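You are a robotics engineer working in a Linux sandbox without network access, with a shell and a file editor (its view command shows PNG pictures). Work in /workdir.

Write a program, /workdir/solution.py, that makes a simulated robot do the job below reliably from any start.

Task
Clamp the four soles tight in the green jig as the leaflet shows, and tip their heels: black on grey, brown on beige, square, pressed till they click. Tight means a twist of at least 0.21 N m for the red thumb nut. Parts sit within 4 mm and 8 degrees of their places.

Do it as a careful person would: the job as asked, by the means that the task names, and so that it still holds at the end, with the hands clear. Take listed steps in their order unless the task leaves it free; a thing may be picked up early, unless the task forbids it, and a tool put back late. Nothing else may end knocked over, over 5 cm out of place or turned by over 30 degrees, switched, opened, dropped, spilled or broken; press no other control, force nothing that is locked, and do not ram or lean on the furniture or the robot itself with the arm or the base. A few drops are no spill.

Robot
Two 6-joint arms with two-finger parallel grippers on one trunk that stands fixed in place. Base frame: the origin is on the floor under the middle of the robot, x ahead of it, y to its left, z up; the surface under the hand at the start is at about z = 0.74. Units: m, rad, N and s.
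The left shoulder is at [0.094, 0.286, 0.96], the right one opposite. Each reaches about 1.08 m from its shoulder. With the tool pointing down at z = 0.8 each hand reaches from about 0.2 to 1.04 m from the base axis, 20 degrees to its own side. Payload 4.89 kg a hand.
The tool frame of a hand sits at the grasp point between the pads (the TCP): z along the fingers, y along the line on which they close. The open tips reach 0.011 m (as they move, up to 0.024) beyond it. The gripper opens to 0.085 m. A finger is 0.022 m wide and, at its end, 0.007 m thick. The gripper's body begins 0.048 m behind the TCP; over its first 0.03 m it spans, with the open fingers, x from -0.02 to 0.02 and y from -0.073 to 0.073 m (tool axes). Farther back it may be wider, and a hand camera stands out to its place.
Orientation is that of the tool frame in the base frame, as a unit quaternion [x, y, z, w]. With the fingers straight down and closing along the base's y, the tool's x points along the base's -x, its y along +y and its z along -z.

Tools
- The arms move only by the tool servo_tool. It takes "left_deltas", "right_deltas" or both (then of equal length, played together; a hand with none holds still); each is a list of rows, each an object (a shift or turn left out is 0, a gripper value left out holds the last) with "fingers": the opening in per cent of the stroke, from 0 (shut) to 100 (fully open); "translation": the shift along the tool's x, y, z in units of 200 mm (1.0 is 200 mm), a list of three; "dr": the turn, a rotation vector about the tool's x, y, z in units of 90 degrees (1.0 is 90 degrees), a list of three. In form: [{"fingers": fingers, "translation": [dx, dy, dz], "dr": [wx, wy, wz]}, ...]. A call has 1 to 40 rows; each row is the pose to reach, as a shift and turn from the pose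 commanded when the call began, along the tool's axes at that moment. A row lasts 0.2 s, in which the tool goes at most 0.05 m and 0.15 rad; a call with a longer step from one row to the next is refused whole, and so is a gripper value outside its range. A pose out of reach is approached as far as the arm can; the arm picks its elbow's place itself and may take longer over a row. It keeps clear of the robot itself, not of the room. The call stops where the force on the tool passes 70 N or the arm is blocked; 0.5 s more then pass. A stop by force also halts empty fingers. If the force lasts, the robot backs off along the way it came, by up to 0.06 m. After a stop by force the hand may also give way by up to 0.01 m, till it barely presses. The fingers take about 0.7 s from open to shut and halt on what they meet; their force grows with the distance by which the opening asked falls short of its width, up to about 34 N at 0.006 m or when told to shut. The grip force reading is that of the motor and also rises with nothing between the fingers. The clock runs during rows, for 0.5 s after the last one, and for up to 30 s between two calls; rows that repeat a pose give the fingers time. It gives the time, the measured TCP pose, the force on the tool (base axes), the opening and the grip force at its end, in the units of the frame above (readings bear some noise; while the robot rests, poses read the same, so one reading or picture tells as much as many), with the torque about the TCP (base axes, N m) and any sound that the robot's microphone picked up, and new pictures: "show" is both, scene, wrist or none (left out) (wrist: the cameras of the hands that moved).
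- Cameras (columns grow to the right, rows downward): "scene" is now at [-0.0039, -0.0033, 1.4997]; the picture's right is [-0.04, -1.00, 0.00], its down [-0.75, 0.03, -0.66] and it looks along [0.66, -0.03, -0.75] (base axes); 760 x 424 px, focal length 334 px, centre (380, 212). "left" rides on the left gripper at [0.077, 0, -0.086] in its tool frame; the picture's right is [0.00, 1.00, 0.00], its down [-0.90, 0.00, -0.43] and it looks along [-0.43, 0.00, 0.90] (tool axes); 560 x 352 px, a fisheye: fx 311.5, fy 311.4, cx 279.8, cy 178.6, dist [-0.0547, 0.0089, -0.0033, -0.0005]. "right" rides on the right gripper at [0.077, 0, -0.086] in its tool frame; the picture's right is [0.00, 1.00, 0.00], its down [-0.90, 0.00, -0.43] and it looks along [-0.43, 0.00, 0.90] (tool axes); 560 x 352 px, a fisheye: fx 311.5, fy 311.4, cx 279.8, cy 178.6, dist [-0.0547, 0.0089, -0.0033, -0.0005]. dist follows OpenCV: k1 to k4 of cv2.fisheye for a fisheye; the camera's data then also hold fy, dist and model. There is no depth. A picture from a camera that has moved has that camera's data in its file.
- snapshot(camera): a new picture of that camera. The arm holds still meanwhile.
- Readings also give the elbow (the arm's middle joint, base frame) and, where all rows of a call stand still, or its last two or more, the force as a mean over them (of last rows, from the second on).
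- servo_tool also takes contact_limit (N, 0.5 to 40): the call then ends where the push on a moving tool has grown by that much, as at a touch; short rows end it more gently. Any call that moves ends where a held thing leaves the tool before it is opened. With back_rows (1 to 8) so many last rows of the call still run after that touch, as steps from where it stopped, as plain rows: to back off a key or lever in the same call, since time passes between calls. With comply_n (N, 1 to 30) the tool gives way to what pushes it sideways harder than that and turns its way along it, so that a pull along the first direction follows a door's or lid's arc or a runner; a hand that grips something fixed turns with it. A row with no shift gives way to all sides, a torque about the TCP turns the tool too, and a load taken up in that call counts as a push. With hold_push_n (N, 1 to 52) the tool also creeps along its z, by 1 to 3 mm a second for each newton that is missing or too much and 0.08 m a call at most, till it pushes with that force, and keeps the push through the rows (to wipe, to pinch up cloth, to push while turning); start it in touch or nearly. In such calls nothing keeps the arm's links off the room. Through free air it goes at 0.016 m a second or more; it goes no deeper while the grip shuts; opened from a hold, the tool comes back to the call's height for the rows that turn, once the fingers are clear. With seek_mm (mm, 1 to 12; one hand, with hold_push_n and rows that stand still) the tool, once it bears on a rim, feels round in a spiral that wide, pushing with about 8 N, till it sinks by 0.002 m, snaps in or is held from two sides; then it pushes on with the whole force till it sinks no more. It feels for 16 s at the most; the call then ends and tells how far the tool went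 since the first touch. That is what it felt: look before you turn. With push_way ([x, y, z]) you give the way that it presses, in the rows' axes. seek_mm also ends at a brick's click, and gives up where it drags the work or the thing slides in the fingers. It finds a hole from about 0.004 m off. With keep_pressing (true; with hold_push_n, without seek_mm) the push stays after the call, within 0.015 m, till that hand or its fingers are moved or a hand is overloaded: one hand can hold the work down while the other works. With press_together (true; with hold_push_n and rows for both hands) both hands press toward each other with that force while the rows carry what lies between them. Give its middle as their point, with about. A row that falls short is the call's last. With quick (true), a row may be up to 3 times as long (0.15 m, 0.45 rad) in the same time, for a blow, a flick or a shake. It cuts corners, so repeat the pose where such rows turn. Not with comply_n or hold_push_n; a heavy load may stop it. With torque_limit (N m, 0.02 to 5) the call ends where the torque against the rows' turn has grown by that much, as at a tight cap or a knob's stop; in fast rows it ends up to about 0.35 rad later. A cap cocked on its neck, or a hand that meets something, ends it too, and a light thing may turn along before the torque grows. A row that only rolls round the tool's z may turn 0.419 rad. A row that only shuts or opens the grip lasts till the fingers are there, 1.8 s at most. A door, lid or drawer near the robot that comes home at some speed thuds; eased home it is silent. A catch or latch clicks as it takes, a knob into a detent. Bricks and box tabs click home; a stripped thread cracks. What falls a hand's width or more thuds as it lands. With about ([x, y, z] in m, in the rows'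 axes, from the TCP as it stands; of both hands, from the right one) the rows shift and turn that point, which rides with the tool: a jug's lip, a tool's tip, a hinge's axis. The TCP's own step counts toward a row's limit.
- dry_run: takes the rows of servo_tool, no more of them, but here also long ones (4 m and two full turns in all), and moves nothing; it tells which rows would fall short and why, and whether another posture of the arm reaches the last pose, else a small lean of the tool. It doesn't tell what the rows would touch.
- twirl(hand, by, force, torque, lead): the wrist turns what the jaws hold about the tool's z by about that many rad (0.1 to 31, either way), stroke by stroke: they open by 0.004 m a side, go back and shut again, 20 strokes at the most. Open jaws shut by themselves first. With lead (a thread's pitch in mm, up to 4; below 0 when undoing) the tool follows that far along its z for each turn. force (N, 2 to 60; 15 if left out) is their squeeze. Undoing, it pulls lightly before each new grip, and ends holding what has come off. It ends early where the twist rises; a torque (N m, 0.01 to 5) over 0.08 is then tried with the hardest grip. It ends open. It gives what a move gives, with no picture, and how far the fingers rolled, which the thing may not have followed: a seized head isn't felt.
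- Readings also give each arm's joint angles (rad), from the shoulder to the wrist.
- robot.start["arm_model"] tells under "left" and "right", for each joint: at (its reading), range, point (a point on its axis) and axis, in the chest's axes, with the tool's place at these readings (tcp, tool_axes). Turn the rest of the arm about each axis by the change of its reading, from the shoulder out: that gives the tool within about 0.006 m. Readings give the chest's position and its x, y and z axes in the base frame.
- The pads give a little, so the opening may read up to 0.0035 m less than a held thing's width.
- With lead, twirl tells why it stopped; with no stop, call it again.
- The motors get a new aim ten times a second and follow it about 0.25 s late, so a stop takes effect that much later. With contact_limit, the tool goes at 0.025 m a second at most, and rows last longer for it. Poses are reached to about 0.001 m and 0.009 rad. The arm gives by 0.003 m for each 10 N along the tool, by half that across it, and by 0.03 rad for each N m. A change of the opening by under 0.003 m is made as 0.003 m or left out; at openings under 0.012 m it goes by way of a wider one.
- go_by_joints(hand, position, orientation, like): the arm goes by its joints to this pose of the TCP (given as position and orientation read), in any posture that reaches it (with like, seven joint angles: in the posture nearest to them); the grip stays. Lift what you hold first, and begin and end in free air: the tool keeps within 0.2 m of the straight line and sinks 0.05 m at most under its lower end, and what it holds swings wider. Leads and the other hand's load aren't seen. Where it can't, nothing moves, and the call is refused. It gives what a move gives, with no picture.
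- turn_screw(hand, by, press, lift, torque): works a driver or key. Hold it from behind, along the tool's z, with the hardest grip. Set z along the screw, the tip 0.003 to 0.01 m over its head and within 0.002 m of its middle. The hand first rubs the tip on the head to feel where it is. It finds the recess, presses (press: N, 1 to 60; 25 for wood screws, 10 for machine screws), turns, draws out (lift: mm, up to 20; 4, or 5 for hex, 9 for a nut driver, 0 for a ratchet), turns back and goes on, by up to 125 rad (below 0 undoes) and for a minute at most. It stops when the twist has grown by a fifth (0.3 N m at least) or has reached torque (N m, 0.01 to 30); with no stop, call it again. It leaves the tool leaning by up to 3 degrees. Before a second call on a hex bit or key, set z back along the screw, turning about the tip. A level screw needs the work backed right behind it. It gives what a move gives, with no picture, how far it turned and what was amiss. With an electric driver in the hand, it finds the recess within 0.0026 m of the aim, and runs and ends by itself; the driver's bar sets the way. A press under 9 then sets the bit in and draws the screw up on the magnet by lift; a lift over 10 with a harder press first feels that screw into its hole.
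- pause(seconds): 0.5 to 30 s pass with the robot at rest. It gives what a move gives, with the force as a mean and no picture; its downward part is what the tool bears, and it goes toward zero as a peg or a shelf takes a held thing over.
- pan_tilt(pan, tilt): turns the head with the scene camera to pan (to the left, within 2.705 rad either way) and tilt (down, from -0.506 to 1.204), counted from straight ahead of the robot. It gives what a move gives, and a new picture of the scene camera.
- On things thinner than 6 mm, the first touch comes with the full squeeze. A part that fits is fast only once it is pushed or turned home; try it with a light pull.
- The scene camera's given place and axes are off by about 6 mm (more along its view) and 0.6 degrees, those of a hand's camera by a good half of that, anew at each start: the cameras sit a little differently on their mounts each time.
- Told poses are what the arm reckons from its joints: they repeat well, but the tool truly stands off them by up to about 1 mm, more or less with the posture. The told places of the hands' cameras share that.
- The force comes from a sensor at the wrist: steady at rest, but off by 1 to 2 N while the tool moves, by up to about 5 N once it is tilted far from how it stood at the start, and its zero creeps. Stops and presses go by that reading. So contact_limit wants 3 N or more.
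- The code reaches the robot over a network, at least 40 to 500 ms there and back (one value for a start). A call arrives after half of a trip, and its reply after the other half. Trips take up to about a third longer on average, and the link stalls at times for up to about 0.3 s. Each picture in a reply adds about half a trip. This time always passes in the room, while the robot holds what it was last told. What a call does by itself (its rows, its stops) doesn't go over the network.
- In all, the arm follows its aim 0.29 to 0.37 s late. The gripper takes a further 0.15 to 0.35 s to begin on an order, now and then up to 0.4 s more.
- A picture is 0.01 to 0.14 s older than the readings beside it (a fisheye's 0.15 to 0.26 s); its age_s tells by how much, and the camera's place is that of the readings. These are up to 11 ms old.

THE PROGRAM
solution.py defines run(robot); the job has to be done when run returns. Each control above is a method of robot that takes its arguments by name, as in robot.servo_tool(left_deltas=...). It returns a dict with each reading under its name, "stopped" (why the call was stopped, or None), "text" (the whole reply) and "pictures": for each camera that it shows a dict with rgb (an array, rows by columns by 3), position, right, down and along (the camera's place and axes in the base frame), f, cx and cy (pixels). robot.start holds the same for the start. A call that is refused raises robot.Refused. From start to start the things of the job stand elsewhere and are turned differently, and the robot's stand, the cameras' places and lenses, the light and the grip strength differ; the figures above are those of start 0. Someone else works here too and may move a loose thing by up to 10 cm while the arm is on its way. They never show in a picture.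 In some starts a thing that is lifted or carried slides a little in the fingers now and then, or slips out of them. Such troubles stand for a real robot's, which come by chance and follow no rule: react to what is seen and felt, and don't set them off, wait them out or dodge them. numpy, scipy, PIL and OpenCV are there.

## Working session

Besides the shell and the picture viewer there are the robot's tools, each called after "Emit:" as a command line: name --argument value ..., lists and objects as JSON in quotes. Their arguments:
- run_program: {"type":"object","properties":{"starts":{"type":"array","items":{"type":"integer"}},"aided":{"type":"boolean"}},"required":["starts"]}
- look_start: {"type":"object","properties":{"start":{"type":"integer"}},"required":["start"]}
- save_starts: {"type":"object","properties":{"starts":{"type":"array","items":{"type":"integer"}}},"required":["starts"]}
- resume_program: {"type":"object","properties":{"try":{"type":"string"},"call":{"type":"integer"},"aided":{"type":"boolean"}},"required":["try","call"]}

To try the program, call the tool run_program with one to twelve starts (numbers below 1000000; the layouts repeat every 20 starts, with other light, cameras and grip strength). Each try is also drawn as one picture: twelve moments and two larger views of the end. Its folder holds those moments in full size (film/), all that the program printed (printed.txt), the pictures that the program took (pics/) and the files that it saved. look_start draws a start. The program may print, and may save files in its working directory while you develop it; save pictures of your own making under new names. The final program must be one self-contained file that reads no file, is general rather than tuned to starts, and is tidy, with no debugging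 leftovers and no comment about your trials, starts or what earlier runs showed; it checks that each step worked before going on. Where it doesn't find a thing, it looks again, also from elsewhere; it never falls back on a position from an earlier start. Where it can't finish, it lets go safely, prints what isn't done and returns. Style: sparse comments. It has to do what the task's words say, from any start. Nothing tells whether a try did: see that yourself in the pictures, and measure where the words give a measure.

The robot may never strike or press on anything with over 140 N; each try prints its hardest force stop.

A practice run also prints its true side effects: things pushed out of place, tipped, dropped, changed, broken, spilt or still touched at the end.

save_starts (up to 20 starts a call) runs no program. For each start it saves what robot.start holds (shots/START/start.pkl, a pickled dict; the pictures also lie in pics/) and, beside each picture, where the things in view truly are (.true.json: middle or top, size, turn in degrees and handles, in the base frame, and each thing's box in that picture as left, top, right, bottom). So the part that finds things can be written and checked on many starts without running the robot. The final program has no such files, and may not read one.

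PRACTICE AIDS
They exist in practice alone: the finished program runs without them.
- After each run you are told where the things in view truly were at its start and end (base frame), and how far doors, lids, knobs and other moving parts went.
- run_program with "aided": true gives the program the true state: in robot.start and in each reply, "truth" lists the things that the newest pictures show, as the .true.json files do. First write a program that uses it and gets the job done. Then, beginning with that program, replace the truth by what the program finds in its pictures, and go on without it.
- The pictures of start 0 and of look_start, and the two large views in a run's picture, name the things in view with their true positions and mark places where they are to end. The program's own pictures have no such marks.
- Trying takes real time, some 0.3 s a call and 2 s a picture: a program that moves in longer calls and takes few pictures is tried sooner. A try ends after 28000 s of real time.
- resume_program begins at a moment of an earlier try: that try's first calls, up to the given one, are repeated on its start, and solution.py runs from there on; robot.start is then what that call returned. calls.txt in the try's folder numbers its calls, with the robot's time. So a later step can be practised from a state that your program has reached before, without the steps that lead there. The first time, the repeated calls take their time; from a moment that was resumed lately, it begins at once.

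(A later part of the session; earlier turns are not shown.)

```bash
cd /workdir && cat src/d_arm.py src/e_terrain.py src/f_bench.py
```

```text
# ---------------------------------------------------------------- arms

class Arm:
    def __init__(self, robot, side):
        self.robot, self.side = robot, side
        self.outward = 1 if side == "left" else -1
        self.model = {key: np.array(value, float) for key, value in robot.start["arm_model"][side].items()}
        self.chest = rigid(np.array(robot.start["chest axes"]).T, robot.start["chest position"])
        self.lens = Lens(robot.start["pictures"][side], robot.start[side + "_position"])
        self.take(robot.start)
        self.aim = self.pose
        self.sight = self.jig = self.load = self.hold = self.least = self.origin = None
        self.parked = False

    def take(self, reply):
        self.reply = reply
        turn = Rotation.from_quat(reply[self.side + "_orientation"]).as_matrix()
        self.pose = rigid(turn, reply[self.side + "_position"])
        self.joints = np.array(reply[self.side + "_joint angles"], float)
        self.opening = reply[self.side + "_gripper_width"]
        self.force = np.array(reply[self.side + "_contact_force"], float)
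        self.torque = np.array(reply[self.side + "_wrist_torque"], float)
        self.stopped = reply["stopped"] or ""

    def forward(self, joints):
        pose, axes, points = self.chest, [], []
        for axis, point, angle in zip(self.model["axis"], self.model["point"], joints - self.model["at"]):
            axes.append(pose[:3, :3] @ axis)
            points.append(apply(pose, point))
            turn = turned(axis * angle)
            pose = pose @ rigid(turn, point - turn @ point)
        return pose @ rigid(self.model["tool_axes"].T, self.model["tcp"]), np.array(axes), np.array(points)

    def posture(self, goal):
        """Joint angles for this tool pose, well within their ranges and clear of the trunk, or None."""
        if apply(goal, -0.29 * UP)[0] < 0.2:
            return None
        joints = self.model["at"].copy()
        joints[6] = joints[0] + self.outward * tool_angles(goal)[0]
        for _ in range(30):
            pose, axes, points = self.forward(joints)
            error = np.r_[goal[:3, 3] - pose[:3, 3], turn_of(goal @ inverse(pose))]
            if np.abs(error).max() < 1e-3:
                joints[6] = wrapped(joints[6])
                low, high = self.model["range"].T
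                free = (low < high) * 0.04
                easy = joints[3] > 0.35 and abs(joints[5] - math.pi / 2) < 1.25 and points[4:6, 2].min() > TABLE + 0.1
                return joints if easy and (joints >= low + free).all() and (joints <= high - free).all() else None
            jacobian = np.hstack([np.cross(axes, pose[:3, 3] - points), axes]).T
            step = jacobian.T @ np.linalg.solve(jacobian @ jacobian.T + 1e-4 * np.eye(6), error)
            joints += step / max(1, np.abs(step).max() / 0.4)
        return None

    def coordinates(self, pose, joints=None):
        """Place and angles of a tool pose, its yaw counted as the wrist has to turn."""
        joints = self.posture(pose) if joints is None else joints
        if joints is None:
            raise Trouble("a place is out of reach")
        angles = tool_angles(pose)
        wrist = self.outward * (joints[6] - joints[0])
        angles[0] = wrist + wrapped(angles[0] - wrist)
        return np.r_[pose[:3, 3], angles]

    def here(self):
        return self.coordinates(self.aim, self.joints)

    def servo(self, rows, **options):
        try:
            self.take(self.robot.servo_tool(**{self.side + "_deltas": rows}, **options))
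        except self.robot.Refused as refusal:
            raise Trouble(f"a move was refused: {refusal}")
        if self.stopped:
            self.aim = self.pose

    def follow(self, corners, step=0.04, opening=None, rest=2, show=None, **options):
        """Goes through these coordinates in straight legs, resting at each; tells whether it got there unstopped."""
        poses, last = [], self.here()
        for corner in corners:
            change = np.abs(corner - last)
            if change.max() > 1e-6 or corner is corners[-1]:
                count = max(1, math.ceil(max(np.linalg.norm(change[:3]) / step, change[3:].sum() / 0.14)))
                poses += [tool_pose(row[:3], *row[3:]) for row in np.linspace(last, corner, count + 1)[1:]]
                poses += poses[-1:] * rest
                last = corner
        while poses:
            batch, poses = poses[:40], poses[40:]
            rows = []
            for pose in batch:
                change = inverse(self.aim) @ pose
                rows.append({"translation": (change[:3, 3] / 0.2).tolist(),
                             "dr": (turn_of(change) / (math.pi / 2)).tolist()})
                if opening is not None:
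                    rows[-1]["fingers"] = 100 * opening / FULL_OPENING
            self.aim = batch[-1]
            self.servo(rows, **options, **({"show": show} if show and not poses else {}))
            if self.stopped:
                return False
        if np.abs(self.pose - self.aim)[:3, 3].max() > 0.003:
            self.aim = self.pose
        return True

    def shift(self, by, **options):
        return self.follow([self.here() + np.r_[by, 0, 0, 0]], **options)

    def lower(self, height, touch, step):
        """Feels its way down to this height; tells by how much a touch kept it above."""
        drop = self.pose[2, 3] - height
        if drop > 0:
            self.shift(-drop * UP, step=max(step, drop / 36), contact_limit=touch)
        return self.pose[2, 3] - height

    def push(self, force, rows, **options):
        """Presses straight down with this force."""
        self.servo([{}] * rows, hold_push_n=force, push_way=(-UP @ self.pose[:3, :3]).tolist(), **options)
        self.aim = self.pose

    def twirl(self, by, torque):
        try:
            self.take(self.robot.twirl(hand=self.side, by=by, force=15, torque=torque, lead=math.copysign(PITCH, by)))
        except self.robot.Refused as refusal:
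            raise Trouble(f"a turn was refused: {refusal}")
        self.aim = self.pose

    def settle(self, goal, within=0.0005):
        """Takes out what the tool stands off the goal in free air."""
        for _ in range(3):
            off = goal[:3, 3] - self.pose[:3, 3]
            twist = turn_of(goal @ inverse(self.pose))
            if np.abs(off).max() < within and np.abs(twist).max() < 10 * within:
                break
            aim = rigid(turned(twist) @ self.aim[:3, :3], self.aim[:3, 3] + off)
            self.follow([self.coordinates(aim, self.joints)], rest=1)

    def grip(self, opening):
        aim = self.aim
        for _ in range(3):
            self.servo([{"fingers": 100 * opening / FULL_OPENING}])
            if not self.stopped:
                break
        self.aim = aim

    def picture(self):
        if self.side not in self.reply.get("pictures", {}):
            self.servo([{}], show="wrist")
        self.sight = View(self.reply["pictures"][self.side], self.lens, self.pose, self.opening)
        return self.sight

    def sees(self, tool, points):
        """Whether the camera would show all these points with the tool at that pose."""
        return self.sight.shows(apply(self.sight.tool @ inverse(tool), points)).min() > 0.5

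    def eye(self, tool):
        return apply(tool @ inverse(self.sight.tool), self.sight.eye)


# ---------------------------------------------------------------- room to move

class Terrain:
    """Heights of all that stands on the table, up to the wall behind it."""
    CELL = 0.001
    CORNER = np.array([0.1, -0.95])
    SIZE = np.array([1250, 1900])

    def __init__(self, solids, wall=math.inf):
        self.wall = wall
        heights = np.full(self.SIZE, TABLE, np.float32)
        for solid in sorted(solids, key=lambda points: points[:, 2].max()):
            outline = cv2.convexHull(np.ascontiguousarray(self.cells(solid)[:, ::-1]))
            cv2.fillConvexPoly(heights, outline, float(solid[:, 2].max()))
        self.grown = {0: heights}

    def cells(self, points):
        return np.rint((points[..., :2] - self.CORNER) / self.CELL).astype(np.int32)

    def heights(self, points, margin=0):
        """The top of everything within margin (mm) of each point."""
        if margin not in self.grown:
            disc = cv2.getStructuringElement(cv2.MORPH_ELLIPSE, (2 * margin + 1,) * 2)
            self.grown[margin] = cv2.dilate(self.grown[0], disc)
        cells = np.clip(self.cells(points), 0, self.SIZE - 1)
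        return self.grown[margin][cells[..., 0], cells[..., 1]] + (points[..., 0] > self.wall)

    def headroom(self, points, margin=0):
        return float((points[..., 2] - self.heights(points, margin)).min())

    def clearance(self, points):
        """The widest margin (mm) with which the points are free; below 0, how deep they dip in."""
        for margin in (9, 6, 4, 3, 2, 1, 0):
            room = self.headroom(points, margin)
            if room > 0.001:
                return margin
        return 1000 * room - 1

    def level(self, corners, points, gap):
        """The lowest height of the tool at which it passes along these coordinates."""
        level = TABLE
        for first, last in zip(corners, corners[1:]):
            length = apart(first, last) + 0.12 * np.abs(last - first)[3:].sum()
            for row in np.linspace(first, last, math.ceil(length / 0.012) + 1):
                level = max(level, gap - self.headroom(apply(tool_pose([*row[:2], 0], *row[3:]), points), 9))
        return level


def route(arm, goal, terrain, points, gap, lanes=()):
    """Corners of a low and short way to the goal: up, across (straight or along a lane of constant x), down."""
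    start, end = arm.here(), arm.coordinates(goal)
    best, lowest = None, math.inf
    for lane in (None, *lanes):
        corners = [start, end] if lane is None else [start, np.r_[lane, start[1:]], np.r_[lane, end[1:]], end]
        level = terrain.level(corners, points, gap)
        cost = max(level, min(start[2], end[2])) + 0.02 * sum(map(apart, corners, corners[1:]))
        corners = [np.r_[corner[:2], max(corner[2], level), corner[3:]] for corner in corners]
        if cost < lowest and all(arm.posture(tool_pose(row[:3], *row[3:])) is not None for row in corners[1:]):
            best, lowest = corners, cost
    if best is None:
        raise Trouble("there is no free way")
    return best + [end]


# ---------------------------------------------------------------- looking

# Where an arm looks from: ahead of and outward from the jig, height over the table, outward yaw, pitch.
JIG_VIEWS = ((-0.04, 0.03, 0.24, 0.0, -0.3), (-0.04, 0.05, 0.17, 1.5, 0.0), (-0.04, -0.02, 0.17, -1.5, 0.0),
             (0.09, 0.08, 0.17, 0.0, -0.1))
SIDE_VIEWS = ((-0.2, 0.12, 0.24, 0.0, -0.2), (-0.12, 0.34, 0.24, 0.0, -0.2), (0.02, 0.38, 0.24, 0.0, -0.2),
              (0.17, 0.37, 0.26, 0.0, -0.2), (0.15, 0.33, 0.2, -1.3, 0.0))
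SEEKING_VIEWS = ((-0.04, 0.17, 0.0, -0.15), (0.0, 0.17, 1.3, -0.15), (0.0, 0.17, -1.3, -0.15))
CLUTTER_HEIGHTS = (0.03, 0.06, 0.09, 0.12)


class Bench:
    """What is known of the table, and the looking that keeps it so."""

    def __init__(self, robot):
        self.robot = robot
        self.arms = [Arm(robot, "left"), Arm(robot, "right")]
        kinds = itertools.product(("grey", "beige"), ("left", "right"))
        self.soles = [Sole(hand, colour, slot) for (colour, hand), slot in zip(kinds, SLOTS)]
        self.bar, self.nuts = Bar(), [Nut(stud) for stud in STUDS]
        self.tips = [Tip(colour) for colour in ("black", "black", "brown", "brown")]
        self.parts = self.soles + [self.bar] + self.nuts + self.tips
        self.leaflet, self.other_leaflet = Leaflet("leaflet", (0, 0.25)), Leaflet("other leaflet", (0.55, 2))
        self.things = [self.leaflet, self.other_leaflet, Holder("tip holder")] + self.parts
        self.jig = self.table = None
        self.clutter, self.mistaken, self.rounds = [], [], 0

    def terrain(self, *without, clutter=True):
        if self.jig is None:
            return Terrain(self.clutter)
        solids = [solid for thing in self.things if thing not in without for solid in thing.standing()]
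        solids += [apply(self.jig, solid) for solid in JIG_SOLIDS] + self.clutter * clutter
        return Terrain(solids, self.table[:, 0].max() - 0.005)

    def on_table(self, place, margin):
        return cv2.pointPolygonTest(self.table, (float(place[0]), float(place[1])), True) > margin

    def park(self, arm):
        if not arm.parked:
            self.travel(arm, tool_pose([0.42, 0.6 * arm.outward, 1.0]), FULL_OPENING)
            arm.parked = True

    def go(self, arm, goal, opening=FULL_OPENING, **options):
        """Brings the empty hand to the goal, the other one out of its way first."""
        self.park(self.arms[arm is self.arms[0]])
        arm.parked = False
        self.travel(arm, goal, opening, **options)

    def travel(self, arm, goal, opening, **options):
        points = np.vstack([hand_points(opening), hand_points(min(round(arm.opening, 3), FULL_OPENING))])
        corners = route(arm, goal, self.terrain(), points, 0.015, self.lanes())
        change = abs(opening - arm.opening) > 0.003
        if change and corners[0][2] > arm.pose[2, 3] + 0.002:
            arm.follow(corners[:1], rest=0)
        if not arm.follow(corners, opening=opening if change else None, **options):
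            raise Trouble(f"the {arm.side} arm was stopped on its way")

    def lanes(self):
        return () if self.jig is None else self.jig[0, 3] + np.array([0.04, -0.13, -0.17])

    def look_from(self, arm, goal):
        self.go(arm, goal, show="wrist")
        return arm.picture()

    def find_jig(self):
        """Takes the jig and the table's outline roughly from the head camera; what stands behind the jig counts as tall."""
        self.clutter = [box((0, 2), (-2, 2), (TABLE, TABLE + CLUTTER_HEIGHTS[-1]))]
        for arm in self.arms:
            self.park(arm)
        for pan, nod in ((0.0, 0.8), (0.3, 0.7), (-0.3, 0.7)):
            view = View(self.robot.pan_tilt(pan=pan, tilt=nod)["pictures"]["scene"])
            plan = Plan([view], (0.15, -0.95), (1.35, 1.15), 0.004)
            for jig, _ in plan.matches([(PLATE, "jig")], np.radians(np.arange(-20, 21, 2)), [JIG_TOP], 0.4)[:1]:
                self.jig, self.table = jig, plan.table_top(jig)
                self.clutter += [apply(jig, solid * [1, 5, 1] + [0.14, 0, 0]) for solid in Leaflet.solids]
                self.search(self.other_leaflet, plan)
                return
        raise Trouble("the jig is not to be seen")

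    def tour(self, arm, stops):
        views, terrain = [], self.terrain()
        aside = 0.03 * (self.rounds > 0) * np.array([math.cos(2.4 * self.rounds), math.sin(2.4 * self.rounds)])
        for x, y, height, yaw, pitch in stops:
            place = np.r_[self.jig[:2, 3] + aside + [x, y * arm.outward], TABLE + height]
            for inward in np.arange(0, 0.25, 0.02):
                pose = tool_pose(place + inward * ([0.2, 0.42 * arm.outward, place[2]] - place) / 0.7, yaw * arm.outward, pitch)
                if terrain.headroom(apply(pose, hand_points(FULL_OPENING)), 9) > 0 and arm.posture(pose) is not None:
                    views.append(self.look_from(arm, pose))
                    break
        return views

    def survey(self):
        """Looks the whole table over with both hands and seeks all that isn't where it was."""
        if self.jig is None:
            self.find_jig()
        views = []
        for arm in self.arms:
            seen = self.tour(arm, JIG_VIEWS)
            if arm.jig is None:
                jig, share = calibrate(seen, self.jig)
                if share < 0.5:
                    self.rounds += 1
                    raise Trouble("the marks on the jig are unclear")
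                self.jig = arm.jig = jig
            views += seen + self.tour(arm, SIDE_VIEWS)
        both = self.arms[0].jig + self.arms[1].jig
        self.jig = placed(both[:3, 3] / 2, heading(both))
        self.table = Plan(views, self.jig[:2, 3] - 0.7, self.jig[:2, 3] + 0.7, 0.004).table_top(self.jig)
        plans = {cell: Plan(views, self.table.min(0) - 0.04, self.table.max(0) + 0.04, cell) for cell in (0.002, 0.004)}
        loose = [thing for thing in self.things if not thing.fast and thing is not self.other_leaflet]
        for thing in loose:
            if thing.pose is not None and self.measure(views, thing, thing.pose)[1] < 0.7 * thing.support:
                thing.pose = None
        for thing in loose:
            if thing.pose is None:
                self.search(thing, plans[thing.cell])
        self.mistaken, self.rounds = [], self.rounds + 1
        if self.leaflet.pose is not None:
            self.map_clutter(plans[0.004])

    def map_clutter(self, plan):
        """Carves out what else stands on the table: nothing does where a view shows the bare top behind."""
        known = self.terrain_of(self.things).heights(plan.grid(TABLE), 14) > TABLE + 0.001
        inside = np.zeros(known.shape, np.uint8)
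        cv2.fillConvexPoly(inside, np.rint((self.table - plan.low) / plan.cell)[:, ::-1].astype(np.int32), 1)
        inside = cv2.erode(inside, np.ones((9, 9))) > 0
        self.clutter, blocked = [], inside & plan.bare(TABLE)[1] & ~known
        for below, height in zip((0, *CLUTTER_HEIGHTS), CLUTTER_HEIGHTS):
            blocked = blocked & ~plan.bare(TABLE + below)[0]
            blocked = cv2.morphologyEx(blocked.astype(np.uint8), cv2.MORPH_OPEN, np.ones((3, 3))) > 0
            self.clutter += plan.strips(blocked, TABLE + height)

    def terrain_of(self, things):
        return Terrain([solid for thing in things for solid in thing.standing()])

    def search(self, thing, plan):
        """Gives the thing the best pose that the plan's views offer and that nothing else takes."""
        thing.pose, best, small = None, 0, isinstance(thing, Small)
        ground, slopes = self.terrain(*self.nuts, *self.tips, clutter=False), self.terrain_of([self.leaflet, self.other_leaflet])
        taken = [other.place for other in self.things if other.pose is not None and type(other) is type(thing)]
        taken += [place for name, place in self.mistaken if name == thing.name]
        if isinstance(thing, Tip):
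            taken += [apply(sole.pose, RING) for sole in self.soles if sole.pose is not None]

        def allowed(pose, slack=0.03):
            place = pose[:3, 3]
            rays = np.array([view.toward(place) for view in plan.views if view.shows(place[None])[0] > 0.5]).reshape(-1, 3)
            known = any((np.linalg.norm(np.cross(rays, other - place), axis=1) < 0.009).all() for other in taken)
            grounded = not small or (ground.heights(place) - slack < place[2] < ground.heights(place, 9) + 0.018 + slack
                                     and slopes.heights(place) < TABLE + 0.015)
            return self.on_table(place, -0.01) and grounded and not known and thing.belongs(inverse(self.jig) @ pose)

        if small and thing.seat is not None and thing.frame is not None:
            seat = thing.frame @ thing.seat @ placed(thing.proud * UP)
            pose, share = self.measure(plan.views, thing, seat)
            if share > thing.support and thing.over_seat(pose):
                thing.pose, thing.seen = pose, False
                return
        for pose, score in plan.matches(thing.marks, [0] if small else thing.yaws, thing.levels, 0.2, allowed):
            if score + 1.8 < best:
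                break
            pose, share = self.measure(plan.views, thing, pose)
            if share > 0.7 * thing.support and score + 2 * share > best and allowed(pose, 0.006):
                thing.pose, thing.frame, thing.seen, best = pose, self.jig, False, score + 2 * share
                if small and share > 0.68:
                    break

    def viewpoints(self, arm, thing, yaw, pitch):
        """Two free tool poses with all the thing's parts in sight from different sides, the first near these angles."""
        targets = middles(thing, thing.pose)
        middle, hand = targets.mean(0), hand_points(FULL_OPENING)
        patches = np.vstack([circle(target, 0.016, 6) for target in targets])
        terrain, others = self.terrain(), self.terrain(thing)
        options = []
        for turn, lean, back in itertools.product(np.radians(np.arange(-180, 180, 30)), (0, 0.25, 0.5, -0.25), (0, 0.03, 0.06, 0.1)):
            pose = tool_pose(middle, yaw + turn, lean) @ placed([0, 0, -thing.distance - back])
            if arm.sees(pose, patches):
                lines = np.linspace(targets + 0.006 * UP, np.tile(arm.eye(pose), (len(targets), 1)), 40)
                hidden = others.headroom(lines[1:].reshape(-1, 3)) < 0
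                options.append((0.4 * abs(turn) + abs(lean - pitch) + 0.5 * abs(lean) + 12 * back + 2 * hidden, pose))
        chosen, ways = [], []
        for _, pose in sorted(options, key=lambda option: option[0]):
            way = (arm.eye(pose) - middle) / np.linalg.norm(arm.eye(pose) - middle)
            if (all(way @ other < math.cos(0.3) for other in ways) and terrain.headroom(apply(pose, hand), 9) > 0.008
                    and arm.posture(pose) is not None):
                chosen.append(pose)
                ways.append(way)
                if len(chosen) == 2:
                    break
        return chosen

    def inspect(self, arm, thing, near=None):
        """Measures the thing from close by, ending near the given tool pose; seeks it round about if it is gone."""
        thing.seen = False
        for attempt in range(4):
            yaw, pitch = (tool_angles(arm.pose)[0], 0.0) if near is None else tool_angles(near)[:2]
            poses = self.viewpoints(arm, thing, yaw + 0.8 * attempt, pitch)
            if not poses:
                return
            views = [self.look_from(arm, pose) for pose in (poses if near is None else poses[::-1])]
            pose, share = self.measure(views, thing, thing.pose)
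            if share > thing.support:
                thing.seen = np.linalg.norm(pose[:3, 3] - thing.place) < 0.015
                thing.pose, thing.frame = pose, arm.jig
                if thing.seen:
                    return
            elif not thing.fast and (attempt or share < 0.7 * thing.support):
                if attempt > 1:
                    self.mistaken.append((thing.name, thing.place))
                self.seek(arm, thing)
        raise Trouble(f"the {thing.name} is not to be made out")

    def measure(self, views, thing, pose):
        """The thing's pose near this one, from the closest views that show it, with its support."""
        targets = middles(thing, pose)
        views = sorted((view for view in views if view.shows(targets).max() > 0.5), key=lambda view: np.linalg.norm(view.eye - targets.mean(0)))
        if not isinstance(thing, Small):
            return locate(views[:6], thing, pose)
        others = self.terrain_of(other for other in self.things if other is not thing and not isinstance(other, Small))
        views = ([view for view in views if others.headroom(np.linspace(targets[0] + 0.005 * UP, view.eye, 80)) > 0] or views)[:4]
        found, share = locate(views, thing, pose)
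        if views and not thing.over_seat(found):
            if share < 0.72:
                found, share = tumble(views, pose[:3, 3], thing.solids)
                share -= 0.12
            if abs(found[2, 2]) > 0.85:
                found = max(found, found @ DOWN, key=lambda way: sum(thing.stem_shows(view, way) for view in views))
                found = self.rested(views, thing, found)
        head, colour = apply(found, skin(thing.solids[0], 0.003) * 0.5), thing.marks[0][1]
        alike = sum(likeness(view.sample(view.tones, view.project(head)[None]), colour).mean() / len(views) for view in views)
        return found, share * min(1, alike / 0.45) * min(1, 0.7 * len(views))

    def rested(self, views, thing, pose):
        """Corrects a small thing's pose by the flat ground that it stands on, if any."""
        level = placed(pose[:3, 3], heading(pose), roll=math.pi * (pose[2, 2] < 0))
        ground = self.terrain(*self.soles, *self.nuts, *self.tips).heights(pose[:3, 3])
        gap = apply(level, np.vstack(thing.solids))[:, 2].min() - ground
        if abs(gap) > 0.0055 or abs(pose[2, 2]) < 0.97:
            return pose
        return fit(views, shifted(level, -gap * UP), thing.parts, (0.002, 0.002, 0, 0, 0, 0.1), (3, 2))[0]

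    def seek(self, arm, thing):
        """Looks for the thing round the place where it was."""
        place = thing.place
        x, y = (place - self.jig[:3, 3])[:2] * [1, arm.outward]
        views = self.tour(arm, [(x + ahead, y, *rest) for ahead, *rest in SEEKING_VIEWS])
        self.search(thing, Plan(views, place - 0.3, place + 0.3, thing.cell))
        if thing.pose is None:
            self.mistaken.append((thing.name, place))
            raise Trouble(f"the {thing.name} is gone")
```

```bash
cd /workdir && cat src/g_hands.py
```

```text
# ---------------------------------------------------------------- choosing a grasp

Grasp = collections.namedtuple("Grasp", "tool axis openings square")
Move = collections.namedtuple("Move", "arm grasp opening release parting seating")
CRAMPED = {9: 0.0, 6: 0.03, 4: 0.1, 3: 0.2, 2: 0.4, 1: 0.7, 0: 1.2}
DETOUR = 4.0


def pinch(part, axis, pitch, roll, depth):
    """The tool's pose with the pads round the part's point and their lowest corner that far below it."""
    sine, cosine = abs(math.sin(pitch)), math.cos(pitch)
    aside = (0.011 - depth / (sine + cosine)) * min(1, abs(pitch) / 0.45)
    beyond = (depth - (0.011 - aside) * sine) / cosine
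    roll += np.clip(math.asin(axis[2]), -0.35, 0.35)
    pose = tool_pose(apply(part.pose, part.point), math.atan2(-axis[0], axis[1]), 0, roll) @ placed([0, 0, 0], 0, -pitch)
    return pose @ placed([-math.copysign(aside, pitch), 0, beyond - finger_reach(part.width)])


def hold_of(tool, part, axis):
    """The part's pose in the tool's frame once the pads have squared and centred it."""
    hold, across = inverse(tool) @ part.pose, axis @ tool[:3, :3]
    turn = turned(math.atan2(across[0], across[1]) * UP)
    return rigid(turn @ hold[:3, :3], apply(hold, part.point) * [1, 0, 1]) @ placed(-part.point)


def awkwardness(arm, tool):
    yaw, pitch, roll = np.abs(tool_angles(tool))
    return 0.1 * yaw + 1.5 * (pitch + roll) - 0.3 * arm.outward * tool[1, 3]


class Planner:
    """Finds the roomiest way for one of the arms to take a part to its seat, or else to a free spot."""

    def __init__(self, bench, part):
        self.bench, self.part, self.terrain, self.known = bench, part, bench.terrain(part), {}
        self.spots = self.free_spots()

    def free_spots(self):
        """Places on the bare table before the jig, within the reach of both arms, with yaws for the tool."""
        bench, small = self.bench, isinstance(self.part, Small)
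        ground = np.vstack([skin(solid, 0.01) for solid in self.part.room]) * (1 if small else 1.15)
        spots = []
        for x, y in itertools.product((-0.25, -0.3, -0.35, -0.4), np.arange(-0.25, 0.26, 0.05)):
            spot = np.array([bench.jig[0, 3] + x, y, TABLE])
            points = apply(placed(spot, math.pi / 2), ground)
            if (self.terrain.heights(points, 9).max() < TABLE + 0.001 and apart(spot, self.part.place) > 0.03 * self.part.upright()
                    and all(bench.on_table(spot + corner, 0.02) for corner in (points.min(0) - spot, points.max(0) - spot))):
                spots.append((abs(y) + abs(x + 0.3) + 0.3 * apart(spot, self.part.place), spot))
        shared = (spot for _, spot in sorted(spots, key=lambda pair: pair[0])
                  if all(arm.posture(tool_pose(spot + 0.05 * UP)) is not None for arm in bench.arms))
        yaws = np.radians([0, 60, -60, 120, -120] if small else [90, -90])
        return list(itertools.product(itertools.islice(shared, 2), yaws))

    def fit_hand(self, arm, tool, openings):
        """The cost of having the hand there, and the opening that suits the place."""
        key = arm.side, openings, (tool[:3] + 0.1234).round(3).tobytes()
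            best = math.inf, None
            for rank, opening in enumerate(openings):
                room = self.terrain.clearance(apply(tool, np.vstack([hand_points(opening), hand_points(self.part.width)])))
                cost = 0.25 * rank + CRAMPED.get(room, 1.5 - 2 * room)
                if room > -self.part.graze and cost < best[0]:
                    best = cost, opening
            rise = max(0.08, 0.02 - self.terrain.headroom(apply(tool, hand_points(FULL_OPENING)), 9))
            able = best[1] and all(arm.posture(shifted(tool, step * UP)) is not None for step in (rise, 0))
            self.known[key] = (best[0] + 3 * (rise - 0.08), best[1]) if able else (math.inf, None)

    def releases(self, arm, grasp, seating):
        """Tool poses for letting go, each with a cost and whether the part is then in its seat."""
        part, hold = self.part, hold_of(grasp.tool, self.part, grasp.axis)
        for turn in part.turns if seating and grasp.square else ():
            yield 0.0, arm.jig @ part.seat @ placed(part.proud * UP, turn) @ inverse(hold), True
        for pitch, cost in part.ways_down(hold) if grasp.square else [(tool_angles(grasp.tool)[1], 0.0)]:
            tool = tool_pose([0, 0, 0], 0, pitch)
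            lowest = apply(tool @ hold, np.vstack(part.solids))[:, 2].min()
            fall = max(0.0, lowest + 0.0012 - apply(tool, hand_points(part.width))[:, 2].min())
            for spot, yaw in self.spots if fall < 0.015 else ():
                tool = tool_pose([0, 0, 0], yaw, pitch)
                yield DETOUR + cost + 100 * fall, shifted(tool, spot - np.r_[(tool @ hold)[:2, 3], lowest - fall]), False

    def square_grasps(self):
        part = self.part
        for axis, pitch, roll, (rank, depth) in itertools.product(part.grip_axes(), part.leans(), part.rolls, enumerate(part.depths)):
            yield 0.3 * rank, Grasp(pinch(part, axis, pitch, roll, depth), axis, part.openings, True)

    def rough_grasps(self):
        """Any hold on a small part that lies too cramped for a square one."""
        points = np.vstack(self.part.standing()) - self.part.place
        for axis in circle(np.zeros(3), 1, 16):
            opening = round(2 * np.abs(points @ axis).max() + 0.005, 3)
            for pitch, aside, rise in itertools.product((0, 0.3, -0.3), (0, 0.005, -0.005, 0.009, -0.009), (0.002, 0.006, 0.01)):
                tool = pinch(self.part, axis, pitch, 0, -points[:, 2].min() - rise) @ placed([aside, 0, 0])
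                yield 60 * (abs(aside) + rise), Grasp(tool, axis, (opening,), False)

    def best(self, seating, favourite=None):
        move = self.choose(self.square_grasps(), seating, favourite)
        if move is None and isinstance(self.part, Small):
            move = self.choose(self.rough_grasps(), False, favourite)
        if move is None:
            raise Trouble(f"the {self.part.name} can't be got at")
        return move

    def choose(self, grasps, seating, favourite):
        part, options, best, least = self.part, [], None, math.inf
        for cost, grasp in grasps:
            cost += 0.4 * sum(np.abs((grasp.tool - failed) * [1, 1, 1, 25]).max() < 0.1 for failed in part.failed_grasps)
            options += [(cost + awkwardness(arm, grasp.tool) - 0.5 * (arm is favourite), arm, grasp) for arm in self.bench.arms]
        for cost, arm, grasp in sorted(options, key=lambda option: option[0]):
            if cost + DETOUR * (not seating) - 0.15 > least:
                break
            cramped, opening = self.fit_hand(arm, grasp.tool, grasp.openings)
            if opening is None:
                continue
            releases = [(cost + cramped + more + awkwardness(arm, release) + 0.1 * np.linalg.norm(turn_of(inverse(grasp.tool) @ release)),
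                         release, seats) for more, release, seats in self.releases(arm, grasp, seating) if -release[2, 2] > 0.35]
            for total, release, seats in sorted(releases, key=lambda option: option[0]):
                if total >= least:
                    break
                cramped, parting = self.fit_hand(arm, release, part.partings or grasp.openings)
                if total + cramped < least:
                    best, least = Move(arm, grasp, opening, release, parting, seats), total + cramped
        return best
```

```bash
cd /workdir && cat src/h_job.py; cat dev/build.sh; cat dev/exp_debug.py; cat dev/exp_slip.py dev/exp_ch.py dev/exp_stop.py; cat dev/lg.sh
```

```text
# ---------------------------------------------------------------- the job

TIGHT = 0.3
PITCH = 1.25
PRESSES = (20, 30, 40, 50)


class Job(Bench):
    def __init__(self, robot):
        super().__init__(robot)
        self.tries = collections.Counter()

    def steps(self):
        """What is left to do, in the leaflet's order: its name, how it is done and whether all else waits for it."""
        for part in [self.leaflet] + self.parts:
            if part.pose is None:
                yield f"find the {part.name}", (self.survey,), False
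        for part in self.soles + [self.bar] + self.nuts:
            if not part.fast and not (part.seen and part.sits()):
                for other in self.in_the_way(part):
                    yield f"move the {other.name} aside", (self.put_aside, other), False
                yield f"put the {part.name} in its place", (self.put, part), True
        for twists in (1, 2):
            for nut in self.nuts:
                if nut.twists < twists:
                    yield "tighten a red nut", (self.tighten, nut), True
        for tip, sole in zip(self.tips, self.soles):
            if not tip.fast:
                if not (tip.seen and tip.sits()):
                    yield f"set a {tip.name} on the {sole.name}", (self.put, tip), False
                else:
                    yield f"press the {tip.name} into the {sole.name}", (self.press, tip), False

    def work(self):
        while True:
            for name, (act, *parts), vital in self.steps():
                known = all(part.pose is not None for part in parts)
                if known and self.tries[(act, *parts)] < (5 if act in (self.survey, self.put_aside) else 12):
                    break
                if vital:
                    return
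            else:
                return
            self.tries[(act, *parts)] += 1
            try:
                act(*parts)
            except Trouble as trouble:
                print(f"Trying to {name}: {trouble}.")
                self.let_go()

    def in_the_way(self, part):
        """Loose parts that lie on this one or in its seat, and small ones that stand where long ones are to pass."""
        long = [other for other in self.soles + [self.bar] if other.pose is not None and not other.sits()]
        room = [apply(other.pose, solid) for other in long for solid in other.room]
        room += [apply(self.jig, PLATE * 1.05) for _ in long[:1]]
        for other in self.parts:
            if other is part or other.pose is None or other.fast or part.pose is None or part.sits():
                continue
            if isinstance(other, Small):
                blocks = overlap(other.standing(), room)
            else:
                above = apply(other.pose, other.point)[2] > apply(part.pose, part.point)[2] + 0.008
                seated = [apply(self.jig @ part.seat, solid) for solid in part.solids]
                blocks = (above and overlap(other.standing(), part.standing())
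                          or not other.sits() and overlap(other.standing(), seated))
            if blocks:
                yield other

    def nearest_arm(self, place):
        able = [arm for arm in self.arms if arm.posture(tool_pose(place + 0.1 * UP)) is not None]
        return min(able or self.arms, key=lambda arm: 0.1 * arm.parked - arm.outward * place[1])

    def put(self, part):
        if part.sits():
            self.inspect(self.nearest_arm(part.place), part)
        else:
            self.bring(part, True)

    def put_aside(self, part):
        self.bring(part, False)

    def find_hole(self, arm, tip):
        """Takes the tip's seat from the ring in its heel."""
        sole = self.soles[self.tips.index(tip)]
        if arm is not None and apart(tip.place, apply(sole.pose, RING)) > 0.02:
            with contextlib.suppress(Trouble):
                self.inspect(arm, sole)
        tip.seat = inverse(sole.frame) @ sole.pose @ placed(RING + 0.0025 * UP)

    def bring(self, part, seating):
        """Takes the part to its seat, or aside where that isn't asked or no hand can do it in one go."""
        if seating and isinstance(part, Tip):
            self.find_hole(None, part)
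        try:
            move, looked = Planner(self, part).best(seating), []
        except Trouble:
            self.inspect(self.nearest_arm(part.place), part)
            move, looked = Planner(self, part).best(seating), []
        while move.arm not in looked:
            if move.seating and isinstance(part, Tip):
                self.find_hole(move.arm, part)
            self.inspect(move.arm, part, move.grasp.tool)
            looked.append(move.arm)
            if seating and (part.sits() or any(self.tries[self.put_aside, other] == 0 for other in self.in_the_way(part))):
                return
            move = Planner(self, part).best(seating, move.arm)
        if not part.seen:
            raise Trouble(f"the {part.name} is out of sight")
        arm, planned = move.arm, hold_of(move.grasp.tool, part, move.grasp.axis)
        self.take(arm, part, move)
        self.set_down(arm, move.release @ planned @ inverse(arm.hold), move.parting, move.seating)
        if move.seating:
            self.inspect(arm, part)

    def take(self, arm, part, move):
        tool, axis, _, square = move.grasp
        part.failed_grasps.append(tool)
        there = arm.coordinates(tool)
        level = self.terrain().level([there, there], hand_points(move.opening), 0.008)
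        hover = shifted(tool, max(0.024, level - there[2]) * UP)
        self.go(arm, hover, move.opening)
        arm.settle(hover)
        short = arm.lower(tool[2, 3], 5, 0.003)
        part.seen = False
        if short > 0.003:
            raise Trouble(f"the fingers met something above the {part.name}")
        arm.settle(shifted(tool, (short + 0.001) * UP) if arm.stopped else tool, 0.0008)
        arm.grip(0)
        arm.least, most = part.widths if square else (0.001, move.opening)
        if not arm.least < arm.opening < most:
            arm.grip(move.opening)
            raise Trouble(f"the {part.name} wasn't caught")
        part.failed_grasps.clear()
        arm.load, arm.hold, arm.origin = part, hold_of(arm.pose, part, axis), (arm.pose, move.opening)

    def check_load(self, arm):
        part = arm.load
        part.pose, part.frame = arm.pose @ arm.hold, arm.jig
        if arm.opening < arm.least or "left the tool" in arm.stopped:
            arm.grip(0)
        if arm.opening < arm.least:
            arm.load = None
            for other in self.parts:
                other.seen &= other.fast or other.pose is None or apart(other.place, part.place) > 0.3
            self.seek(arm, part)
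            raise Trouble(f"the {part.name} slipped out")

    def carry(self, arm, goal):
        """Brings the load to just above the goal, along a low way."""
        part, terrain = arm.load, self.terrain(arm.load)
        load = apply(arm.hold, np.vstack([skin(solid, 0.006) for solid in part.solids]))
        points, there = np.vstack([hand_points(part.width), load]), arm.coordinates(goal)
        hover = shifted(goal, max(0.012, terrain.level([there, there], points, 0.008) - there[2]) * UP)
        for _ in range(4):
            corners = route(arm, hover, terrain, points, 0.014, self.lanes())
            arrived = arm.follow(corners[:1], step=0.015, rest=0) and arm.follow(corners[1:], step=0.03)
            self.check_load(arm)
            if arrived:
                arm.settle(hover)
                self.check_load(arm)
                return
        raise Trouble(f"the {part.name} was held up on its way")

    def set_down(self, arm, goal, opening, seating):
        part = arm.load
        self.carry(arm, goal)
        short = arm.lower(goal[2, 3] - 0.005, part.touch, part.pace) - 0.005
        if seating and isinstance(part, Tip) and short > part.shy:
            short = arm.lower(goal[2, 3] - 0.005, 2 * part.touch, part.pace) - 0.005
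        for reach in (3, 5) if seating else ():
            self.check_load(arm)
            if short < part.shy:
                break
            arm.push(10, 5, seek_mm=reach)
            short = arm.lower(goal[2, 3] - 0.005, part.touch, part.pace) - 0.005
        self.check_load(arm)
        if seating and short > 0.0035 and isinstance(part, Small):
            raise Trouble(f"the {part.name} doesn't go in")
        arm.load = None
        arm.grip(opening)
        arm.shift(0.03 * UP, step=0.015, rest=0)

    def let_go(self):
        """Leaves no load in a hand: it goes back to where it came from."""
        for arm in self.arms:
            for _ in range(2):
                try:
                    if arm.load is not None:
                        self.set_down(arm, *arm.origin, False)
                except Trouble as trouble:
                    print(f"Putting a part back: {trouble}.")
            if arm.load is not None:
                arm.lower(TABLE + 0.025, 4, 0.004)
                arm.grip(arm.origin[1])
                arm.load = None

    def tighten(self, nut):
        stud = (self.jig @ nut.seat)[:3, 3]
        arm = self.nearest_arm(stud)
        for part in self.soles + [self.bar, nut]:
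            part.fast = True
        height = nut.off_seat()[2, 3]
        grasp = tool_pose(apply(arm.jig @ nut.seat, (height + finger_reach(nut.width) - 0.006) * UP))
        self.go(arm, shifted(grasp, 0.024 * UP), nut.openings[0])
        arm.settle(shifted(grasp, 0.024 * UP))
        if arm.lower(grasp[2, 3], 5, 0.003) > 0.003:
            raise Trouble("the fingers met something above the nut")
        arm.settle(grasp)
        for _ in range(6):
            arm.twirl(12, TIGHT)
            tight = "torque asked for" in arm.stopped
            grasp = tool_pose([*grasp[:2, 3], max(arm.pose[2, 3], grasp[2, 3] - height - 0.002)], tool_angles(arm.pose)[0])
            if tight:
                break
            arm.settle(grasp)
        arm.grip(nut.openings[0])
        arm.shift(0.03 * UP, step=0.015, rest=0)
        self.inspect(arm, nut)
        if not tight or nut.off_seat()[2, 3] > 0.003:
            raise Trouble("the nut isn't down yet")
        nut.twists += 1

    def press(self, tip):
        arm = self.nearest_arm(tip.place)
        top = apply(arm.jig @ inverse(tip.frame) @ tip.pose, 0.0025 * UP)
        touch = tool_pose(top + finger_reach(0) * UP)
        self.go(arm, shifted(touch, 0.012 * UP), 0.0)
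        arm.grip(0)
        arm.settle(shifted(touch, 0.012 * UP))
        tip.seen = False
        arm.lower(touch[2, 3] - 0.008, 3, 0.002)
        for force in PRESSES:
            arm.push(force, 10)
            clicked = "heard" in arm.reply["text"]
            if clicked:
                break
        arm.shift(0.07 * UP)
        self.inspect(arm, tip)
        sunk = tip.off_seat()[2, 3] < 0.002
        if not (tip.sits() and (clicked or sunk)):
            if tip.sits() and self.tries[self.press, tip] % 2 == 0:
                self.put_aside(tip)
            raise Trouble(f"the {tip.name} didn't click")
        tip.fast = True

    def finish(self):
        self.let_go()
        for arm in sorted(self.arms, key=lambda arm: arm.parked):
            try:
                self.park(arm)
            except Trouble as trouble:
                print(f"Drawing back: {trouble}.")
        undone = dict.fromkeys(name for name, _, _ in self.steps())
        print("Not done: " + "; ".join(undone) + "." if undone else "The soles are clamped and the heels are tipped.")


def run(robot):
    job = Job(robot)
    try:
        job.work()
    finally:
        job.finish()
#!/bin/bash
cd /workdir; cat src/*.py > solution.py; for f in "$@"; do cat dev/$f >> solution.py; done; python3 -m py_compile solution.py


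# ---- debug wrapper (development only)
import time as _time, pickle as _pickle
np.set_printoptions(precision=4, suppress=True, linewidth=200)
_S = dict(n=0, t=0, truth={}, shots=[], seeks=[], cpu=_time.process_time())
_HOVER = False
_print = print
_LOG = open('log.txt', 'w')
def _log(*a): _print('[%d %.0fs]' % (_S['n'], _S['t']), *a, file=_LOG, flush=True)
def print(*a): _log('!!', *a); _print(*a)
class _Robot:
    def __init__(s, r): s.r = r; s.start = r.start; s.Refused = r.Refused
    def __getattr__(s, name):
        def call(**k):
            _S['n'] += 1
            r = getattr(s.r, name)(**k); _S['t'] = r.get('t', _S['t'])
            extra = [l for l in r['text'].split('\n') if not l.startswith(('left_', 'right_', 'chest', 'head', 't:')) and 'pics/' not in l and 'picture' not in l and 'joints allow' not in l]
            opts = {a: b for a, b in k.items() if 'deltas' not in a and a not in ('show', 'push_way')}
            side = k.get('hand') or ('left' if 'left_deltas' in k else 'right')
            if extra or opts and name != 'pan_tilt' and list(opts) != ['contact_limit']:
                _log('   ', name, opts, side, np.array(r[side + '_position']), 'F', r[side + '_contact_force'], 'w', r[side + '_gripper_width'], '|'.join(e.split('; the commanded')[0].replace('the force on the tool changed by as much as was asked', 'touch') for e in extra)[:230])
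            return r
        return call
def _truth(thing, truth, pose):
    key = {'clamp bar': 'clamp bar', 'red nut': 'red thumb', 'tip holder': 'tip holder', 'leaflet': 'leaflet', 'black tip': 'black peg', 'brown tip': 'brown peg'}.get(thing.name, thing.name[:-5])
    ts = [t for t in truth or [] if key in t['name']]
    if not ts: return ''
    t = min(ts, key=lambda t: np.linalg.norm(t['centre'] - pose[:3, 3]))
    P = placed(t['centre'], np.radians(t['yaw']))
    if isinstance(thing, Sole): P = P @ placed([0, .0012 if 'left' in thing.name else -.0012, -.023], np.pi)
    if isinstance(thing, Small): P = shifted(P, pose[:3, 2] * (.006 if isinstance(thing, Tip) else .0033))
    per = {Sole: 360, Bar: 180, Tip: 90}.get(type(thing), .001)
    return 'TRUE err %s yaw %.1f tilt %s' % (np.round((pose - P)[:3, 3] * 1000, 1), wrapped(np.degrees(heading(pose)) - np.degrees(heading(P)), per), t['tilt'])
def _off(thing, pose, frame):
    if thing.seat is None or frame is None: return ''
    o = inverse(frame @ thing.seat) @ pose
    return 'seat %s %.1f' % (np.round(o[:3, 3] * 1000, 1), wrapped(np.degrees(heading(o)), 360 / len(thing.turns))) if np.linalg.norm(o[:3, 3]) < .03 else ''
def _wrap(cls, name, before=None, after=None):
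    old = getattr(cls, name)
    def new(self, *a, **k):
        if before: before(self, *a, **k)
        r = old(self, *a, **k)
        if after: after(self, r, *a, **k)
        return r
    setattr(cls, name, new)
def _pic(self, v):
    v.truth = self.reply.get('truth'); v.side = self.side
    v.shot = dict(side=self.side, pic={k: x for k, x in self.reply['pictures'][self.side].items() if k != 'rgb'}, tool=self.pose, w=self.opening, truth=v.truth, mount=self.lens.mount, call=_S['n'])
_wrap(Arm, 'picture', after=_pic)
def _state(self): return dict(jig=self.jig, ajig=self.jig, table=self.table, clutter=self.clutter, things=[t.pose for t in self.things], seats=[getattr(t, 'seat', None) for t in self.things], frames=[t.frame for t in self.things])
def _measured(self, r, views, thing, prior):
    import sys
    if sys._getframe(2).f_code.co_name != 'inspect': return
    arm = [a for a in self.arms if a.side == views[0].side][0]
    _log('  saw', thing.name, 'q%.2f' % r[1], r[0][:3, 3], 'yaw %.0f tilt %.1f' % (np.degrees(heading(r[0])), np.degrees(tilt(r[0]))), 'moved %.1f' % (1000 * np.linalg.norm(r[0][:3, 3] - thing.place)), _off(thing, r[0], arm.jig), _truth(thing, views[-1].truth, r[0]))
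    _S['shots'].append(dict(name=thing.name, index=self.things.index(thing), prior=thing.pose, pose=r[0], q=r[1], views=[v.shot for v in views], **_state(self)))
_wrap(Bench, 'measure', after=_measured)
_wrap(Bench, 'survey', after=lambda self, r: _pickle.dump(dict(clutter=self.clutter, table=self.table, jig=self.jig, things=[(t.name, t.pose) for t in self.things]), open('map%d.pkl' % self.rounds, 'wb')))
_wrap(Bench, 'survey', after=lambda self, r: _log('SURVEY jig', self.jig[:2, 3], [(t.name, None if t.pose is None else np.round(t.place, 3).tolist()) for t in self.things]))
def _searched(self, r, thing, plan):
    import sys
    if sys._getframe(2).f_code.co_name == 'seek':
        _S['seeks'].append(dict(name=thing.name, index=self.things.index(thing), at=plan.low + .3, far=[v.shot for v in plan.views], **_state(self)))
_wrap(Bench, 'search', after=_searched)
_wrap(Arm, 'grip', after=lambda self, r, o: _log('    shut on', self.opening, self.pose[:3, 3]) if o == 0 and self.opening < .0155 and __import__('sys')._getframe(2).f_code.co_name == 'take' else None)
_wrap(Bench, 'seek', before=lambda self, arm, t: _log('SEEK', t.name, t.place), after=lambda self, r, arm, t: _log('  found', t.place, 'tilt %.0f' % np.degrees(tilt(t.pose))))
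for _n in ('put', 'put_aside', 'tighten', 'press'):
    _wrap(Job, _n, before=lambda self, p, n=_n: _log(n.upper(), p.name, p.place, 'cpu %.0f' % (_time.process_time() - _S['cpu'])))
_wrap(Job, 'take', before=lambda self, arm, p, m: _log('  take', arm.side, m.grasp.tool[:3, 3], np.round(tool_angles(m.grasp.tool), 2), m.opening, '' if m.grasp.square else 'ROUGH', '->', m.release[:3, 3], np.round(tool_angles(m.release), 2), m.parting, m.seating),
      after=lambda self, r, arm, p, m: _log('  held w', arm.opening, 'off', np.round((arm.pose - m.grasp.tool)[:3, 3] * 1000, 1)))
def _hover(self, r, arm, g):
    t = ''
    if 'truth' in self.robot.start and _HOVER:
        arm.servo([{}], show='both'); t = _truth(arm.load, arm.reply['truth'], arm.pose @ arm.hold)
    _log('  hover off', np.round((arm.pose - g)[:3, 3] * 1000, 1), 'w', arm.opening, t)
_wrap(Job, 'carry', after=_hover)
_run = run
def run(robot):
    try: _run(_Robot(robot))
    finally:
        _log('END cpu %.0f' % (_time.process_time() - _S['cpu']))
        _pickle.dump(dict(start={k: v for k, v in robot.start.items()}, shots=_S['shots'], seeks=_S['seeks']), open('odd.pkl', 'wb'))

_SLIPS = dict(left=None)
_carry = Job.carry
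def _slippy(self, arm, goal):
    part = arm.load
    if _SLIPS['left'] is None:
        _SLIPS['rng'] = np.random.default_rng(int(abs(self.robot.start['left_position'][0]) * 1e4 + self.robot.start['pictures']['left']['f'] * 100))
        _SLIPS['left'] = [p for p in self.parts if _SLIPS['rng'].random() < _CHANCE[type(p).__name__]]
    if part not in _SLIPS['left'] or not part.over_seat(goal @ arm.hold): return _carry(self, arm, goal)
    _SLIPS['left'].remove(part)
    follow = arm.follow
    def cut(corners, **k):
        if k.get('step') != .03: return follow(corners, **k)
        del arm.follow
        path = [arm.here()] + list(corners)
        run = np.r_[0, np.cumsum([np.linalg.norm((b - a)[:3]) + 1e-9 for a, b in zip(path, path[1:])])]
        at = _SLIPS['rng'].uniform(0, run[-1])
        get = lambda s: np.array([np.interp(s, run, col) for col in np.array(path).T])
        follow([c for c, r in zip(path[1:], run[1:]) if r < at] + [get(at)], step=.03, rest=0)
        _log('INJECT', part.name, (arm.pose @ arm.hold)[:3, 3])
        follow([get(min(at + .02, run[-1]))], step=.007, opening=min(.085, part.width + (.045 if isinstance(part, Sole) else .012)))
        arm.shift(.015 * UP); arm.grip(0)
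        return False
    arm.follow = cut
    return _carry(self, arm, goal)
Job.carry = _slippy
_CHANCE = dict(Sole=.6, Bar=.8, Nut=0, Tip=0)

_steps = Job.steps
def _short(self):
    for s in _steps(self):
        if s[1][0] == self.tighten or s[1][0] == self.put and isinstance(s[1][1], Nut): return
        yield s
Job.steps = _short
#!/bin/bash
# usage: lg.sh run_dir [grep pattern]
grep -v "SURVEY\|nowhere to be seen" /workdir/runs/$1/log.txt | sed -e 's/servo_tool //; s/stopped in row [0-9]* ([a-z]* hand): //; s/the [a-z]* tool went since the first touch/went/; s/it sank and bears again, or is held from two sides/sank/; s/hold_push_n/push/; s/contact_limit/cl/' -e 's/  */ /g; s/\[ /[/g; s/ \]/]/g' | grep -- "${2:-.}" | cut -c1-${3:-190}
```

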